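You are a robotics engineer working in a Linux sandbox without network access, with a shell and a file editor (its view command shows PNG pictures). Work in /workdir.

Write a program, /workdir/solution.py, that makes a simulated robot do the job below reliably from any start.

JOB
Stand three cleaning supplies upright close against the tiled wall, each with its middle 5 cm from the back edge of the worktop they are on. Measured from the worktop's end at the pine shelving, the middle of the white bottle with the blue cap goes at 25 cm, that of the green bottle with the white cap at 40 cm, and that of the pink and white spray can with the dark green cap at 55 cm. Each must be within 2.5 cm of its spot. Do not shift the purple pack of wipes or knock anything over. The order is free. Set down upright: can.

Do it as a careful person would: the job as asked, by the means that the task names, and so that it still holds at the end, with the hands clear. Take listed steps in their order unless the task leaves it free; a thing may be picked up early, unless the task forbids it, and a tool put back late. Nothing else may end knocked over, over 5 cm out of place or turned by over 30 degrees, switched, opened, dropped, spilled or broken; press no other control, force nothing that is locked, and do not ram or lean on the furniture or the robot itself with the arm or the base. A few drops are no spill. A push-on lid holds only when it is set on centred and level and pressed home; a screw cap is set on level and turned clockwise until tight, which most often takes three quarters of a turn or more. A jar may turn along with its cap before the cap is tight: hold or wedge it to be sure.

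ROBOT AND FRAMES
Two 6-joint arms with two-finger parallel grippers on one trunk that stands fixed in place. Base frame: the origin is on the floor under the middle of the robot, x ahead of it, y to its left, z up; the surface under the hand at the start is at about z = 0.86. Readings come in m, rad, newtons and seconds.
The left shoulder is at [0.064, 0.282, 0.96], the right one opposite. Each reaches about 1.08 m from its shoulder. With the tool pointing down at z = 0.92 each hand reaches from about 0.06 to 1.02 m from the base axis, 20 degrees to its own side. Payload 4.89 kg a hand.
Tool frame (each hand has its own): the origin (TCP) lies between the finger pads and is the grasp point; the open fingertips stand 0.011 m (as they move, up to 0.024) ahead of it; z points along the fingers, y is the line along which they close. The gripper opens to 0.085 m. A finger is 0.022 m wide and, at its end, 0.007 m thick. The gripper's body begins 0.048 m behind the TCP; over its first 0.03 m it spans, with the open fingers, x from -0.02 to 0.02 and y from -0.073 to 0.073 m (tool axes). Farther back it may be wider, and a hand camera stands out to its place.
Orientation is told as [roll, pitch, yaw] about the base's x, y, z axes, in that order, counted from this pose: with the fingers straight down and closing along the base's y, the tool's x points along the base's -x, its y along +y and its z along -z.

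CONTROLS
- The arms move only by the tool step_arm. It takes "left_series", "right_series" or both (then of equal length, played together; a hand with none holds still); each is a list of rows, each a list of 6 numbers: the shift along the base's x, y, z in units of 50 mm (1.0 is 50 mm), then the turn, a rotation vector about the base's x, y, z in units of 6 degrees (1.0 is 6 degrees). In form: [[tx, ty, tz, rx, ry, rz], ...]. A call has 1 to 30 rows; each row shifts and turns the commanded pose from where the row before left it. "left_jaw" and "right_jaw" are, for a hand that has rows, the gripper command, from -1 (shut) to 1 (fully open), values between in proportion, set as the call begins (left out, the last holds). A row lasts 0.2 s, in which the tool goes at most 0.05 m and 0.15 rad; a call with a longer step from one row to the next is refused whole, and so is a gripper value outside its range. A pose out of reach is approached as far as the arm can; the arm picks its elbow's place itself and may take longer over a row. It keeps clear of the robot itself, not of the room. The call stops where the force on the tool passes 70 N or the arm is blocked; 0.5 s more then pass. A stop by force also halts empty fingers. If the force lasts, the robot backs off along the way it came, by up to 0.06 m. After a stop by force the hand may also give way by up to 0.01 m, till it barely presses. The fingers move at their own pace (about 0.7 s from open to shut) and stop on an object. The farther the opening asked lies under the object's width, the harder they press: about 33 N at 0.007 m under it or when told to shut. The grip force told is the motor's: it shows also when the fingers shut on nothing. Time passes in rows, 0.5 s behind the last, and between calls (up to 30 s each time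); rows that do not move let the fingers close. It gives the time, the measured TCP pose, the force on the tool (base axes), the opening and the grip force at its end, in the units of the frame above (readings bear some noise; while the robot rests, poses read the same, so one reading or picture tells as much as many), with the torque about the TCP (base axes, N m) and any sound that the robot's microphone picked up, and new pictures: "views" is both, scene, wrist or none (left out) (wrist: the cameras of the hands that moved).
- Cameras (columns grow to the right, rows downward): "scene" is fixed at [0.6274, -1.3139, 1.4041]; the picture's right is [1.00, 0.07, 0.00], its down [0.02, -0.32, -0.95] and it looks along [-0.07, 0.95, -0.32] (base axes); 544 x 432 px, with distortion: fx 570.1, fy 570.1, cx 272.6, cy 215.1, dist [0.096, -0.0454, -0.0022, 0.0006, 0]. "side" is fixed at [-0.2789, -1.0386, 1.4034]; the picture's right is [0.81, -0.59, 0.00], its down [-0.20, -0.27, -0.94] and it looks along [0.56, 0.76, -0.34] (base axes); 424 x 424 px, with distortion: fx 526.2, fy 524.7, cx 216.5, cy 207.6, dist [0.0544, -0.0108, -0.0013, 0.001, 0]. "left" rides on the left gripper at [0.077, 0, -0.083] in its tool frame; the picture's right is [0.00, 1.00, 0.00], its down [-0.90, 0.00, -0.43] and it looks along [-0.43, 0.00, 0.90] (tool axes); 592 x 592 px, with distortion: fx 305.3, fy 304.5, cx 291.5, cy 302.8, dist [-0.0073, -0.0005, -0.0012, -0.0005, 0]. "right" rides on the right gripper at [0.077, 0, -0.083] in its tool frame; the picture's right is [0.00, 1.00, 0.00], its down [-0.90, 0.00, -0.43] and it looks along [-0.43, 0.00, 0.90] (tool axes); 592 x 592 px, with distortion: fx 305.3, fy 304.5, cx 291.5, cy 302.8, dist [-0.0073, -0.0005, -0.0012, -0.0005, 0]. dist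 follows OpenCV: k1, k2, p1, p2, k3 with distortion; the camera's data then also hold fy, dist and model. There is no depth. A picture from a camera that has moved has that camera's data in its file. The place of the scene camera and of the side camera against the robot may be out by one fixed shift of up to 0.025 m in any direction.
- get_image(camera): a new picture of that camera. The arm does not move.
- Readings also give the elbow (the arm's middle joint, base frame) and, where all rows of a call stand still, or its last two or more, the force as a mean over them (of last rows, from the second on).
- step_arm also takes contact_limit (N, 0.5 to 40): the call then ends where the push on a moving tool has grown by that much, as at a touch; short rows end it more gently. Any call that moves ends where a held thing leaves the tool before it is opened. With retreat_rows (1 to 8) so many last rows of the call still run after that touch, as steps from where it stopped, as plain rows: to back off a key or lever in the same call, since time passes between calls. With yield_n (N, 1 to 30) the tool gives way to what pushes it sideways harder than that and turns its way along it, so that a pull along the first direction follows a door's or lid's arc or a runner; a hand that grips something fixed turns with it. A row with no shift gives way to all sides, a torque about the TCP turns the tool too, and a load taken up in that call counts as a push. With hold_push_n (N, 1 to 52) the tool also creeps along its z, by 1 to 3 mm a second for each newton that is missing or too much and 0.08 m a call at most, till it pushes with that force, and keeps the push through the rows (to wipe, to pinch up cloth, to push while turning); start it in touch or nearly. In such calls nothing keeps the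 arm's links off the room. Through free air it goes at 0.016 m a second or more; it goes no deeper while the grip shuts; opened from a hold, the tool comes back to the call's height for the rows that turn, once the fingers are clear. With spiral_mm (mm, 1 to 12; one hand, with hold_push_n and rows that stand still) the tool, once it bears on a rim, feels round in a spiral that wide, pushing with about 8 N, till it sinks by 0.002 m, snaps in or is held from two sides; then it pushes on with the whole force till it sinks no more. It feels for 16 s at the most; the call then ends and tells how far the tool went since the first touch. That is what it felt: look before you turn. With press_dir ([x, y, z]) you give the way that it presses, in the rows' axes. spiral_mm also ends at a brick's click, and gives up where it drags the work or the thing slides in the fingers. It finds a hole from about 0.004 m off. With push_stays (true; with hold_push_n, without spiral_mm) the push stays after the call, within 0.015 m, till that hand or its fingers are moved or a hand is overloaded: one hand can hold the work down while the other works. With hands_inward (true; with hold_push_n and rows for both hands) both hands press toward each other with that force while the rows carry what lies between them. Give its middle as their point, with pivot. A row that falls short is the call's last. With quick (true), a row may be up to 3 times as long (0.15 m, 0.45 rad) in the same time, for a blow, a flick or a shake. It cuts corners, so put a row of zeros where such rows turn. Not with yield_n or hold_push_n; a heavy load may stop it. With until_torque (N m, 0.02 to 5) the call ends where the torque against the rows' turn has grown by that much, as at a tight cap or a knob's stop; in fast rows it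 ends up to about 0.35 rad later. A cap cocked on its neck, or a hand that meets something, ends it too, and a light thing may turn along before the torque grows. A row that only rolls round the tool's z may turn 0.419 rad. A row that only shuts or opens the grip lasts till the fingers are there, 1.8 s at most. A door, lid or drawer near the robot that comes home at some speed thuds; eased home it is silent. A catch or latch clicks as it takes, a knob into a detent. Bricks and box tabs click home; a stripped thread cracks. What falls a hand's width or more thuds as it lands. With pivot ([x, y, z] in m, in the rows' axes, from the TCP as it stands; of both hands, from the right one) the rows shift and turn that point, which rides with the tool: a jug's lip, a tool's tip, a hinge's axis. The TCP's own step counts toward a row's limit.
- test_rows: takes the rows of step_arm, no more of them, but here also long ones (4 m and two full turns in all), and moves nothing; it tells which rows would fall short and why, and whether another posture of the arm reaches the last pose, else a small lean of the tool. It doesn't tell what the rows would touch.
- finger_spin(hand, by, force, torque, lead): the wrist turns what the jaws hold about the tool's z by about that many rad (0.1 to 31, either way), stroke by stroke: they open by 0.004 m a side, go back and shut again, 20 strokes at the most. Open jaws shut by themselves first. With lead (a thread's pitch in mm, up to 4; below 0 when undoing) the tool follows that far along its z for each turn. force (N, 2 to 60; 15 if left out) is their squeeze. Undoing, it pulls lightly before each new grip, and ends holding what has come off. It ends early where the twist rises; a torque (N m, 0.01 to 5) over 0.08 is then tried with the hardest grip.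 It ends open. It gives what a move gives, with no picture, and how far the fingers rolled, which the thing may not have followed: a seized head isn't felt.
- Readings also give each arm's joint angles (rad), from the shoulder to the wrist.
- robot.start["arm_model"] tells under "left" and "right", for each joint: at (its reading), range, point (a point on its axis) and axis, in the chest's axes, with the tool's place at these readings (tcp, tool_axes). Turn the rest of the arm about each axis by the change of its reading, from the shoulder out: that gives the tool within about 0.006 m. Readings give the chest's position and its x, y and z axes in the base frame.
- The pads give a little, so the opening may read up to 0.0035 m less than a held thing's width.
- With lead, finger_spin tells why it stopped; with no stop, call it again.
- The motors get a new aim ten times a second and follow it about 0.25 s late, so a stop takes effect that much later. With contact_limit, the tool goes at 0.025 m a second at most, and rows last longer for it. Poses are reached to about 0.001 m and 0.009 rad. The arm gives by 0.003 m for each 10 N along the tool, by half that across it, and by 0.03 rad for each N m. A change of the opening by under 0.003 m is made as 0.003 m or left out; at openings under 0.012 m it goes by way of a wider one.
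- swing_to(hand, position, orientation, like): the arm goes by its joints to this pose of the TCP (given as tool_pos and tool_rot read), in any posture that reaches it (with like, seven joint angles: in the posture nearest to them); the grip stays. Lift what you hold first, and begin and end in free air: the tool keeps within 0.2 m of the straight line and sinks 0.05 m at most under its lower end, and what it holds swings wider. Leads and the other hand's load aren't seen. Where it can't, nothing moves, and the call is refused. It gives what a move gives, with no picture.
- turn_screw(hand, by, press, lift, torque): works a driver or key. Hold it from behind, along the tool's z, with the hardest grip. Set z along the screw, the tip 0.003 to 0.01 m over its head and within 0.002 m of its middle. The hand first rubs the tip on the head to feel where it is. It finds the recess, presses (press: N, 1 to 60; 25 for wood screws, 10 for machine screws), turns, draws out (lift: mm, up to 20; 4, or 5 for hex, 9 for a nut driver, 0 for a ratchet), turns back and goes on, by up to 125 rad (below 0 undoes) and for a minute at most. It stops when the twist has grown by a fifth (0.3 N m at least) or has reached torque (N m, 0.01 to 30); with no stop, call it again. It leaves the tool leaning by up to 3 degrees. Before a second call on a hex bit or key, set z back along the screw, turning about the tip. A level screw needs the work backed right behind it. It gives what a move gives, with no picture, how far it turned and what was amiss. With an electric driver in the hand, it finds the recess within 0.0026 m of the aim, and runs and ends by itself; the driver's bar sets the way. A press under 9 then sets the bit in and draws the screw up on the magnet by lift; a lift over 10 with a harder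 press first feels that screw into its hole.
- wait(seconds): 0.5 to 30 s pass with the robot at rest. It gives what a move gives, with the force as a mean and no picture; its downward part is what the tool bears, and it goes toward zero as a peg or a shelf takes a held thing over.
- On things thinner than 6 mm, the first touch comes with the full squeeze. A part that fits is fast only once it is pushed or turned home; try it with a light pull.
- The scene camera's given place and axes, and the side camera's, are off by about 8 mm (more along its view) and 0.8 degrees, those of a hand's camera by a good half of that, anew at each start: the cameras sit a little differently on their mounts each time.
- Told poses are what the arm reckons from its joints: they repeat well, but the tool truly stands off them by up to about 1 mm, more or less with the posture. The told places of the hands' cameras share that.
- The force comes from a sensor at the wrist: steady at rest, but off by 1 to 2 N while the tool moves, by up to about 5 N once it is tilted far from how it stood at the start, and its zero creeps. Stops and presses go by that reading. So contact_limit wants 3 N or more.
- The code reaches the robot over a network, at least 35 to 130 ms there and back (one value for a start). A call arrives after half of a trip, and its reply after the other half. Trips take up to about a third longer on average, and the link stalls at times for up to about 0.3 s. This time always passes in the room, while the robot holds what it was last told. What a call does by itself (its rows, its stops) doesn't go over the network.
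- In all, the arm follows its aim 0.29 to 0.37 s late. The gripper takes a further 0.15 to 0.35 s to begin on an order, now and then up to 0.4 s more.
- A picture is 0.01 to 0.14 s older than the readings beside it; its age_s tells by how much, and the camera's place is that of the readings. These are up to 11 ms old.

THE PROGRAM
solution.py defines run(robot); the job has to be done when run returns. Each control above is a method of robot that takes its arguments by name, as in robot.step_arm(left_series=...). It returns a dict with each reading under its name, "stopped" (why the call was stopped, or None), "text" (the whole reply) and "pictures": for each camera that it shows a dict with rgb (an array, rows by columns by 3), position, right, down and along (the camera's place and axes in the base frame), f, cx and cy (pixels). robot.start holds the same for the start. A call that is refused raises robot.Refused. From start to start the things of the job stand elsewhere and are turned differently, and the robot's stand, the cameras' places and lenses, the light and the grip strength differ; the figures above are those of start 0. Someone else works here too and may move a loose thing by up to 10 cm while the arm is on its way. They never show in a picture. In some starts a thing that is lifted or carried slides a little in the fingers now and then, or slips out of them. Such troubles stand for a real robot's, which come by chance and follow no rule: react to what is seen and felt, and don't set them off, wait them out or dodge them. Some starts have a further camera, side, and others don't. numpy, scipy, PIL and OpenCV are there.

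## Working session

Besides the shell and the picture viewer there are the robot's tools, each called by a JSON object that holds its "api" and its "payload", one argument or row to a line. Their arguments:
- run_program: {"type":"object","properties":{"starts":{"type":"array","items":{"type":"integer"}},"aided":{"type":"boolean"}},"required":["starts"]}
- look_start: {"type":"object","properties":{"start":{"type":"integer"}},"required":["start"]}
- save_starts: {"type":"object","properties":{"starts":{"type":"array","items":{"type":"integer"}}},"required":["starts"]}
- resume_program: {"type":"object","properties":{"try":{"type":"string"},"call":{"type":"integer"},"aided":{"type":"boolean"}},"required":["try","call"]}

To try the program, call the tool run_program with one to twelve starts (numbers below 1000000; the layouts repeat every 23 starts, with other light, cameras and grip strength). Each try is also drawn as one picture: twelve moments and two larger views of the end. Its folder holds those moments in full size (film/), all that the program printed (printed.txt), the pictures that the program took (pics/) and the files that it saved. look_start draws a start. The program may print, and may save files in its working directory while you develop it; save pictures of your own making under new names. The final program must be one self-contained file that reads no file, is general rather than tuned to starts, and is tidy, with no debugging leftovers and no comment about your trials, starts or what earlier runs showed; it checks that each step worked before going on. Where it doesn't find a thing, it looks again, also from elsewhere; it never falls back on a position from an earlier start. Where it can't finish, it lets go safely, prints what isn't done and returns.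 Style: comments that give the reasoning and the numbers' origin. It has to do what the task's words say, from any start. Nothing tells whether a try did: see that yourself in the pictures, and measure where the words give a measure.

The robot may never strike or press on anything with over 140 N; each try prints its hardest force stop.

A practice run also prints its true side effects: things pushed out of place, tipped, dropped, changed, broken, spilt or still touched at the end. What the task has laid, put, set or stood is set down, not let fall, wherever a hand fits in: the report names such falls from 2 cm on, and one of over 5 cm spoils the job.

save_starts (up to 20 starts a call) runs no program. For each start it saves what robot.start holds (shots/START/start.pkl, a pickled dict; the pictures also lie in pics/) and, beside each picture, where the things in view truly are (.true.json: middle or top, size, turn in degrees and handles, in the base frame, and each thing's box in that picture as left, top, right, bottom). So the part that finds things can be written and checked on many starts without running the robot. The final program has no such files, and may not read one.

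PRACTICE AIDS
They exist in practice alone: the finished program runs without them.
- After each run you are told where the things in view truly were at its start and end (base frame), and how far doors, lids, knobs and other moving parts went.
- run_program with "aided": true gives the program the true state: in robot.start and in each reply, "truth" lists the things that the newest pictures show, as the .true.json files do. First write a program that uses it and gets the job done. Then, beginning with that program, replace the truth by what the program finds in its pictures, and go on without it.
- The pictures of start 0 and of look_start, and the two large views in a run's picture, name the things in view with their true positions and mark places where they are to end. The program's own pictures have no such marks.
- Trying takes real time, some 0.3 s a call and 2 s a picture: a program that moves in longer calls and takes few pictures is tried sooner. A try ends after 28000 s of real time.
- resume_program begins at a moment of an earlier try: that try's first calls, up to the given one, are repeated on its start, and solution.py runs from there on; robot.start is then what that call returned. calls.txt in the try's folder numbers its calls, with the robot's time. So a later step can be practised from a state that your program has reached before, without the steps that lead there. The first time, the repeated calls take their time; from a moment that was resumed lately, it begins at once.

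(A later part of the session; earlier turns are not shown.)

```bash
cd /workdir && cmp solution.py solution_v20.py && echo same && wc -l solution.py && ls runs | tail -15 && cat runs/020_start1017/printed.txt && ls runs/020_start1017 && ls runs/020_start1017/pics | wc -l && sed -n 1,400p runs/020_start1017/calls.txt | cut -c1-170 | sed -n 100,300p
```

```text
same
1427 solution.py
019_start216
019_start219
019_start220
020_start1003
020_start1017
020_start12345
020_start2026
020_start210
020_start3001
020_start31415
020_start4242
020_start5150
020_start65444
020_start7777
020_start99994
The spray can needs another try: it slipped out of the fingers.
The white bottle needs another try: it slipped out of the fingers.
The green bottle needs another try: it slipped out of the fingers.
The white bottle needs another try: it slipped out of the fingers.
Done: the white bottle stands 1 mm from its spot.
Done: the green bottle stands 2 mm from its spot.
Done: the spray can stands 2 mm from its spot.
calls.txt
film
film.png
pics
printed.txt
solution.py
224
100 231.2 s step_arm
101 233.4 s step_arm
102 239.2 s step_arm
103 239.3 s get_image
104 243.1 s step_arm
105 243.2 s get_image
106 247.0 s step_arm
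107 249.9 s step_arm
108 250.0 s get_image
109 251.8 s step_arm
110 251.9 s get_image
111 254.4 s step_arm
112 256.4 s step_arm
113 258.6 s step_arm
114 261.6 s step_arm
115 264.5 s step_arm
116 267.9 s step_arm
117 271.3 s step_arm
118 271.4 s get_image
119 271.5 s get_image
120 274.2 s step_arm
121 276.9 s step_arm
122 277.1 s get_image
123 277.2 s get_image
124 283.2 s step_arm
125 285.4 s step_arm
126 291.9 s step_arm
127 296.1 s step_arm
128 296.2 s get_image
129 300.8 s step_arm
130 300.9 s get_image
131 305.4 s step_arm
132 308.0 s step_arm
133 308.1 s get_image
134 309.8 s step_arm
135 309.9 s get_image
136 312.3 s step_arm
137 314.3 s step_arm
138 314.4 s get_image
139 316.7 s step_arm
140 316.8 s get_image
141 318.7 s step_arm
142 320.6 s step_arm
143 322.8 s step_arm
144 327.0 s step_arm
145 331.2 s step_arm
146 334.1 s step_arm
147 337.5 s step_arm
148 340.9 s step_arm
149 341.0 s get_image
150 341.1 s get_image
151 343.8 s step_arm
152 346.6 s step_arm
153 346.7 s get_image
154 346.8 s get_image
155 353.9 s step_arm
156 356.1 s step_arm
157 362.7 s step_arm
158 366.7 s step_arm
159 366.8 s get_image
160 371.3 s step_arm
161 371.4 s get_image
162 376.0 s step_arm
163 378.6 s step_arm
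164 378.6 s get_image
165 380.3 s step_arm
166 380.4 s get_image
167 383.2 s step_arm
168 383.3 s get_image
169 387.0 s step_arm
170 387.1 s get_image
171 391.0 s step_arm
172 391.1 s get_image
173 393.4 s step_arm
174 393.5 s get_image
175 397.2 s step_arm
176 397.3 s get_image
177 401.1 s step_arm
178 401.2 s get_image
179 407.9 s step_arm
180 408.0 s get_image
181 413.5 s step_arm
182 413.6 s get_image
183 416.7 s step_arm
184 420.9 s step_arm
185 425.9 s step_arm
186 429.3 s step_arm
187 432.6 s step_arm
188 432.8 s get_image
189 432.9 s get_image
190 435.6 s step_arm
191 438.3 s step_arm
192 438.4 s get_image
193 438.6 s get_image
194 444.8 s step_arm
195 447.0 s step_arm
196 451.1 s step_arm
197 451.2 s get_image
198 455.0 s step_arm
199 455.1 s get_image
200 458.9 s step_arm
201 461.8 s step_arm
202 461.9 s get_image
203 463.7 s step_arm
204 463.8 s get_image
205 466.5 s step_arm
206 466.6 s get_image
207 469.2 s step_arm
208 469.3 s get_image
209 472.1 s step_arm
210 472.2 s get_image
211 474.4 s step_arm
212 476.4 s step_arm
213 478.6 s step_arm
214 483.8 s step_arm
215 486.5 s step_arm
216 489.9 s step_arm
217 493.3 s step_arm
218 493.4 s get_image
219 493.6 s get_image
220 496.2 s step_arm
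221 499.0 s step_arm
222 499.1 s get_image
223 499.2 s get_image
224 505.4 s step_arm
225 507.6 s step_arm
226 512.9 s step_arm
227 513.0 s get_image
228 516.8 s step_arm
229 516.9 s get_image
230 520.7 s step_arm
231 523.4 s step_arm
232 523.5 s get_image
233 525.3 s step_arm
234 525.4 s get_image
235 528.0 s step_arm
236 528.1 s get_image
237 530.4 s step_arm
238 530.5 s get_image
239 533.1 s step_arm
240 533.2 s get_image
241 536.2 s step_arm
242 536.3 s get_image
243 543.0 s step_arm
244 543.1 s get_image
245 548.0 s step_arm
246 548.1 s get_image
247 551.3 s step_arm
248 553.9 s step_arm
249 559.9 s step_arm
250 563.3 s step_arm
251 566.7 s step_arm
252 566.8 s get_image
253 567.0 s get_image
254 569.6 s step_arm
255 572.4 s step_arm
256 572.5 s get_image
257 572.6 s get_image
258 578.2 s step_arm
259 580.4 s step_arm
260 587.0 s step_arm
261 587.1 s get_image
262 590.8 s step_arm
263 590.9 s get_image
264 594.7 s step_arm
265 597.5 s step_arm
266 597.6 s get_image
267 599.2 s step_arm
268 599.3 s get_image
269 602.0 s step_arm
270 602.1 s get_image
271 607.2 s step_arm
272 607.3 s get_image
273 610.3 s step_arm
274 613.3 s step_arm
275 619.3 s step_arm
276 622.5 s step_arm
277 625.9 s step_arm
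278 626.0 s get_image
279 626.2 s get_image
280 628.8 s step_arm
281 631.6 s step_arm
282 631.7 s get_image
283 631.8 s get_image
284 638.0 s step_arm
285 640.2 s step_arm
```

```bash
cd /workdir && ls runs/020_start1017/pics | tr '\n' ' '; echo; cat src/e_job.py
```

```text
000_left.json 000_left.png 000_right.json 000_right.png 000_scene.json 000_scene.png 000_side.json 000_side.png 003_left.json 003_left.png 004_right.json 004_right.png 009_left.json 009_left.png 010_right.json 010_right.png 014_left.json 014_left.png 015_right.json 015_right.png 019_left.json 019_left.png 020_right.json 020_right.png 026_right.json 026_right.png 028_right.json 028_right.png 032_right.json 032_right.png 034_right.json 034_right.png 044_left.json 044_left.png 045_right.json 045_right.png 049_left.json 049_left.png 050_right.json 050_right.png 056_right.json 056_right.png 058_right.json 058_right.png 062_right.json 062_right.png 064_right.json 064_right.png 067_right.json 067_right.png 069_right.json 069_right.png 072_right.json 072_right.png 082_left.json 082_left.png 083_right.json 083_right.png 087_left.json 087_left.png 088_right.json 088_right.png 094_right.json 094_right.png 096_right.json 096_right.png 100_right.json 100_right.png 102_right.json 102_right.png 104_right.json 104_right.png 106_right.json 106_right.png 109_right.json 109_right.png 111_right.json 111_right.png 119_left.json 119_left.png 120_right.json 120_right.png 123_left.json 123_left.png 124_right.json 124_right.png 129_left.json 129_left.png 131_left.json 131_left.png 135_left.json 135_left.png 137_left.json 137_left.png 146_left.json 146_left.png 147_right.json 147_right.png 151_left.json 151_left.png 152_right.json 152_right.png 158_right.json 158_right.png 160_right.json 160_right.png 164_right.json 164_right.png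 166_right.json 166_right.png 169_right.json 169_right.png 171_right.json 171_right.png 181_left.json 181_left.png 182_right.json 182_right.png 186_left.json 186_left.png 187_right.json 187_right.png 193_right.json 193_right.png 195_right.json 195_right.png 198_right.json 198_right.png 200_right.json 200_right.png 202_right.json 202_right.png 205_right.json 205_right.png 207_right.json 207_right.png 209_right.json 209_right.png 211_right.json 211_right.png 213_right.json 213_right.png 216_right.json 216_right.png 218_right.json 218_right.png 225_left.json 225_left.png 226_right.json 226_right.png 229_left.json 229_left.png 230_right.json 230_right.png 234_left.json 234_left.png 236_left.json 236_left.png 240_left.json 240_left.png 242_left.json 242_left.png 244_left.json 244_left.png 246_left.json 246_left.png 248_left.json 248_left.png 257_left.json 257_left.png 258_right.json 258_right.png 261_left.json 261_left.png 262_right.json 262_right.png 267_left.json 267_left.png 269_left.json 269_left.png 272_left.json 272_left.png 274_left.json 274_left.png 276_left.json 276_left.png 278_left.json 278_left.png 280_left.json 280_left.png 282_left.json 282_left.png 285_left.json 285_left.png 287_left.json 287_left.png 293_left.json 293_left.png 294_right.json 294_right.png 298_left.json 298_left.png 299_right.json 299_right.png 303_left.json 303_left.png 305_left.json 305_left.png 308_left.json 308_left.png 310_left.json 310_left.png 312_left.json 312_left.png 315_left.json 315_left.png 321_left.json 321_left.png 322_right.json 322_right.png 325_left.json 325_left.png 326_right.json 326_right.png 


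# ---------------------------------------------------------------------------------------------
# The job
# ---------------------------------------------------------------------------------------------

def stations(left, right):
    """Poses for both hands, each given as (x, y, z, tilt in degrees)."""
    return {hand: np.array([*pose[:3], pose[3] * DEG, 0]) for hand, pose in zip(HANDS, (left, right))}


# Close to the robot and half a metre over the worktop, so they are free wherever the room stands.
PARKED = stations((0.27, 0.33, 1.42, 0), (0.27, -0.33, 1.42, 0))
IN_FRONT = stations((0.36, 0.20, 1.37, 0), (0.36, -0.25, 1.37, 0))
LOOKING_UP = stations((0.40, 0.15, 1.42, 25), (0.40, -0.25, 1.42, 25))
LOOKING_BACK = stations((0.30, 0.15, 1.35, -30), (0.30, -0.25, 1.35, -35))

SURE = 0.15  # likeness: less than a half-hidden supply has, more than a patch that is only of its colour
ON_SPOT = 0.016  # the 0.025 allowed, less the error of the measuring
AIM_DEPTH = SPOT_DEPTH + 0.004  # leaves a bottle's 0.04 half width some more room to the tiles
NUDGE = 0.012  # a supply that shows farther than this from where it was found has been moved
SLOW, LOADED = 0.12, 0.16  # speeds: of the hand around a supply, and with one in its fingers
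MOST_TRIES = 16  # for each supply; approaches that are broken off count too
MOST_CARRIES = 8


class Job:
    """Looks, moves one supply, and looks again, until all of them stand on their spots."""

    def __init__(self, robot):
        self.body = Body(robot)
        self.arms = {hand: Arm(robot.start, hand) for hand in HANDS}
        self.mounts, self.room, self.views, self.placements = {}, None, [], {}
        self.tries, self.missed_picks, self.close_views = dict.fromkeys(SUPPLIES, 0), [], []
        self.fallen = set()  # supplies that have slipped out and not been set down since

    def planner(self):
        return Planner(self.arms, self.room, self.body.poses(), self.placements, self.missed_picks)

    def look(self, hand):
        return self.body.view(hand).remounted(*self.mounts[hand])

    def go(self, hand, pose):
        route = self.planner().route(hand, self.body.pose(hand), pose)
        if route is None:
            raise Trouble(f"the {hand} arm has no clear way")
        self.body.move(hand, route[1:])

    def visit(self, poses):
        """Brings the empty hands to their poses, and returns those that got there."""
        arrived = []
        for hand, pose in poses.items():
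            with suppress(Trouble):
                self.go(hand, pose)
                arrived.append(hand)
        return arrived

    def over_worktop(self, left=0.23, right=0.62):
        """Stations that look down on the back of the worktop, that far from its end."""
        return stations(*((*self.room.point(0.42, along, 0.40), 22) for along in (left, right)))

    # -- Looking ------------------------------------------------------------------------------

    def take_bearings(self):
        """Finds the cameras' mounts and the room: roughly from afar, then from over the worktop."""
        shots = {hand: [] for hand in HANDS}

        def measure(hands):
            for hand in hands:
                tool = self.body.pose(hand)[:3], self.body.axes(hand)
                shots[hand].append((self.body.view(hand), tool))
                self.mounts[hand] = find_mount(*zip(*shots[hand]))
            views = [view.remounted(*self.mounts[hand]) for hand in HANDS for view, _ in shots[hand]]
            self.room = find_room(views) or self.room

        self.body.follow({hand: [shifted(pose, 0.09 * UP)] for hand, pose in self.body.poses().items()})
        for poses in (IN_FRONT, LOOKING_UP, PARKED):
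            self.body.follow({hand: [pose] for hand, pose in poses.items()})
            measure(HANDS)
            if self.room:
                return measure(self.visit(self.over_worktop()))
        raise Trouble("the worktop's back edge and end were not found")

    def survey(self):
        """Finds the supplies afresh from two stations a hand, and from more while one is missing.
        Close looks that have set an earlier finding right count too."""
        self.views = self.close_views[-2:]
        tour = [self.over_worktop(), IN_FRONT, PARKED, LOOKING_BACK, self.over_worktop(0.4, 0.75)]
        for count, poses in enumerate(tour, 1):
            self.views += [self.look(hand) for hand in self.visit(poses)]
            if count >= 2:
                matches = [find(self.views, supply, self.room) for supply in SUPPLIES]
                self.placements = {placement.supply: placement for placement, score in matches if score > SURE}
                if len(self.placements) == len(SUPPLIES):
                    break
        self.visit(PARKED)

    # -- Deciding -----------------------------------------------------------------------------

    def is_done(self, placement):
        """A supply that has merely fallen onto its spot is still to be set down there."""
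        return self.room.off_spot(placement) <= ON_SPOT and placement.supply not in self.fallen

    def spots(self, placement):
        supply = placement.supply
        return [Placement.standing(supply, *self.room.point(AIM_DEPTH, supply.spot)[:2], self.room.yaw)]

    def is_free(self, goal, leaving):
        return self.room.bears(goal) and is_bare(self.views, goal, leaving)

    def stopovers(self, placement, upright=True):
        """Placements for a supply on bare bits of the worktop's front, where the arms are freest."""
        alongs = sorted(np.arange(0.2, 0.9, 0.075), key=lambda along: abs(self.room.point(0, along)[1]))
        for turn, along in itertools.product([0] if upright else [90, -90, 45, -45], alongs):
            stopover = placement.put(self.room.point(0.64, along), self.room.yaw + turn * DEG, upright)
            if self.is_free(stopover, placement):
                yield stopover

    def surroundings(self, placement, upright=True, turns=(0, 45, -45, 90, -90)):
        """Placements close to a supply, the closest first, with bare worktop all the way there."""
        shifts = [0] + [length * heading(placement.yaw + way * DEG)
                        for length in (0.05, 0.10, 0.15) for way in range(0, 360, 45)]
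        yaw = self.room.yaw if upright else placement.yaw
        for shift, turn in itertools.product(shifts, turns):
            way = [placement.put(placement.middle + share * shift, yaw + share * turn * DEG, upright)
                   for share in (0.5, 1)]
            if all(self.is_free(step, placement) for step in way):
                yield way[-1]

    def begin(self, recipe, placement, planner):
        """The transfer that begins the best of the first few ways to follow a recipe, or None."""
        (goals, means), *rest = recipe
        found = []
        for transfer in filter(None, (planner.transfer(placement, goal, means) for goal in goals(placement))):
            later = Planner(self.arms, self.room, PARKED, self.placements | {placement.supply: transfer.goal})
            if not rest:
                return transfer
            if onward := self.begin(rest, transfer.goal, later):
                found.append(replace(transfer, merit=transfer.merit + onward.merit))
            if len(found) == 8:
                break
        return best_of(found)

    def next_transfer(self):
        """Lying supplies go first, since the hand needs the most room for them. A recipe is a list of
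        steps, each (where to, by what means). Those go first that lift a supply only in a firm grip."""
        firmly, anyhow = (self.spots, Planner.carry_firmly), (self.spots, Planner.carry)
        stand, stand_in_front = (self.surroundings, Planner.shuffle), (self.stopovers, Planner.carry)
        turn = partial(self.surroundings, upright=False), Planner.shuffle
        drag = partial(self.surroundings, upright=False, turns=[0]), Planner.drag
        lay_in_front = partial(self.stopovers, upright=False), Planner.carry
        for_lying = ([firmly], [stand, firmly], [stand], [turn, stand], [drag, stand], [anyhow],
                     [stand_in_front], [lay_in_front, stand], [drag, turn])
        for_upright = [firmly], [stand, firmly], [anyhow], [stand_in_front, anyhow]
        planner = self.planner()
        for upright, recipes in ((False, for_lying), (True, for_upright)):
            waiting = [placement for supply, placement in self.placements.items() if self.tries[supply] < MOST_TRIES
                       and placement.upright == upright and not self.is_done(placement)]
            for recipe in recipes:
                if transfer := best_of(self.begin(recipe, placement, planner) for placement in waiting):
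                    return transfer
        return None

    # -- Handling -----------------------------------------------------------------------------

    def reach_for(self, transfer):
        """Puts the open fingers around the supply, aiming anew from a picture before each leg."""
        hand, supply, height = transfer.hand, transfer.grasp.supply, transfer.grasp.height
        found, views = self.placements[supply], list(self.views)
        self.go(hand, transfer.entry[0])
        if transfer.opening < FULL_OPENING:
            self.body.set_jaws(hand, transfer.opening)
        # Only wide open across a bottle's thin side do the fingers have the room to take it askew.
        roomy = found.upright and transfer.opening - transfer.grasp.width > 0.03
        most_turn = (0.8 * supply.most_skew if roomy else 8) * DEG
        # One picture tells less well where a lying supply is, and a finger that meets it does no harm.
        most_shift = NUDGE if found.upright else 2 * NUDGE
        for waypoint in transfer.entry[1:]:
            views.append(view := self.look(hand))
            now = refit([view], found, freedoms=2)
            seen = self.placements[supply] = refit(views, self.placements[supply], reaches=(0.005, 0.002))
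            moved = found.distance(now) > most_shift or likeness([view], now) < SURE / 2
            if moved or abs(wrap(seen.yaw - found.yaw)) > most_turn:
                self.close_views.append(view)
                raise Trouble("it is not where it was" if moved else "it is turned otherwise than it seemed")
            self.close_views = []
            aim = shifted(waypoint, seen.at(height) - found.at(height))
            self.body.move(hand, [aim], SLOW, contact_limit=6)

    def grip(self, hand, grasp):
        """Shuts the fingers. Their opening tells whether they hold the supply, and by which side."""
        self.body.set_jaws(hand, 0)
        misfit = lambda grasp: abs(self.body.opening(hand) - grasp.width)
        grasp = min(grasp, replace(grasp, across_wide=not grasp.across_wide), key=misfit)
        if misfit(grasp) > 0.012:  # what a bottle adds when it is held askew
            raise Trouble(f"the fingers shut to {self.body.opening(hand) * 1000:.0f} mm")
        return GripWatch(self.look(hand), self.body.pose(hand), grasp)

    def holds(self, hand):
        return self.body.opening(hand) > 0.012  # the green cap's tip, less what the pads give

    def has_slid(self, hand, watch):
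        if not self.holds(hand):
            raise Trouble("it slipped out of the fingers")
        return watch.has_slid(self.look(hand), self.body.pose(hand))

    def carry(self, hand, watch, path):
        """Follows a path, with a look at the load after each leg and at least every 0.25 m. Returns
        True once the load rests at the path's end, False as soon as the path needs planning anew."""
        *flight, hover, place = path
        goal = watch.grasp.held_at(place)
        legs = [(pose, {}) for pose in sample_path(flight, step=0.25)] + [(hover, {"contact_limit": 5})]
        for pose, options in legs:
            if path_length([self.body.pose(hand), pose]) < 0.005:
                continue
            stopped = self.body.follow({hand: [pose]}, LOADED, **options)
            if stopped:
                self.body.set_jaws(hand, 0)  # empty fingers need a moment to show it
            if self.has_slid(hand, watch) or stopped:
                return False
        touched = self.body.lower(hand, HOVER + 0.015)
        self.has_slid(hand, watch)
        # A touch at another height than the worktop's is on something else, or with the load askew.
        return touched and watch.grasp.held_at(self.body.pose(hand)).distance(goal) < 0.015

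    def set_down(self, hand, watch, goals):
        """Brings the load to the first of the goals that it can reach as it now sits in the hand. If it
        reaches none, or has slid down onto the worktop, it is put down where it is, for a new grip."""
        for _ in range(MOST_CARRIES):
            planner = self.planner()
            ways = (planner.carry(hand, watch.grasp, self.body.pose(hand), goal) for goal in goals)
            way = next(filter(None, ways), None)
            if way and self.carry(hand, watch, way[1]):
                return
            held = watch.grasp.held_at(self.body.pose(hand))
            steady = not 7 * DEG < np.arccos(np.clip(held.axes[2, 2], -1, 1)) < 70 * DEG  # it stands or lies
            if way is None or steady and self.room.drop(held) < HOVER / 2:
                break
        self.body.lower(hand, max(self.room.drop(held), 0) + 0.015)

    def perform(self, transfer):
        """Moves one supply. However that goes, the hand ends empty and parked."""
        hand, supply, opening = transfer.hand, transfer.grasp.supply, transfer.opening
        self.tries[supply] += 1
        watch = None
        try:
            self.reach_for(transfer)
            origin = self.placements.pop(supply)  # from here on, only a new survey tells where it is
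            watch = self.grip(hand, transfer.grasp)
            if transfer.dragged:  # the heaviest of them weighs 7.6 N, and takes less than that to slide
                end = shifted(self.body.pose(hand), transfer.goal.foot - origin.foot)
                self.body.move(hand, [end], SLOW, contact_limit=12)
            else:
                self.set_down(hand, watch, [transfer.goal, *self.stopovers(origin), origin])
                self.fallen.discard(supply)
                opening = FULL_OPENING
        except Trouble as trouble:
            print(f"The {supply.name} needs another try: {trouble}.")
            if watch is None:
                self.missed_picks.append(transfer.entry[-1])
            else:
                self.fallen.add(supply)
        if self.holds(hand):
            self.body.set_jaws(hand, opening)
        _, path = self.planner().way_out(hand, self.body.pose(hand), supply, self.body.opening(hand))
        self.body.follow({hand: path[1:]}, SLOW)
        self.visit({hand: PARKED[hand]})
        if self.body.opening(hand) < FULL_OPENING - 0.002:
            self.body.set_jaws(hand, FULL_OPENING)

    def report(self):
        for supply in SUPPLIES:
            placement = self.placements.get(supply)
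            if placement is None:
                print(f"Not done: the {supply.name} was not found.")
            elif not placement.upright:
                print(f"Not done: the {supply.name} lies on its side.")
            else:
                verdict = "Done" if self.is_done(placement) else "Not done"
                print(f"{verdict}: the {supply.name} stands {self.room.off_spot(placement) * 1000:.0f} mm "
                      f"from its spot{', where it fell' if supply in self.fallen else ''}.")


def run(robot):
    job = Job(robot)
    try:
        job.take_bearings()
        job.survey()
        while transfer := job.next_transfer():
            job.perform(transfer)
            job.survey()
    except Trouble as trouble:
        print(f"Stopped: {trouble}.")
    job.report()
```

```bash
cd /workdir && cat > /tmp/mont.py <<'E'
import sys
from PIL import Image, ImageDraw
d=sys.argv[1]; out=sys.argv[2]; names=sys.argv[3:]
n=len(names); c=4; r=(n+c-1)//c; s=440
M=Image.new('RGB',(c*s,r*s))
for i,nm in enumerate(names):
    im=Image.open(f'{d}/pics/{nm}.png').convert('RGB').resize((s,s))
    ImageDraw.Draw(im).text((5,5),nm,fill=(255,0,0))
    M.paste(im,((i%c)*s,(i//c)*s))
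M.save(out)
E
python3 /tmp/mont.py runs/020_start1017 /tmp/m1.png 094_right 096_right 100_right 102_right 104_right 106_right 109_right 111_right 129_left 131_left 135_left 137_left
python3 /tmp/mont.py runs/020_start1017 /tmp/m2.png 234_left 236_left 240_left 242_left 244_left 246_left 248_left 267_left 269_left 272_left 274_left 276_left
```

```text
(no output)
```

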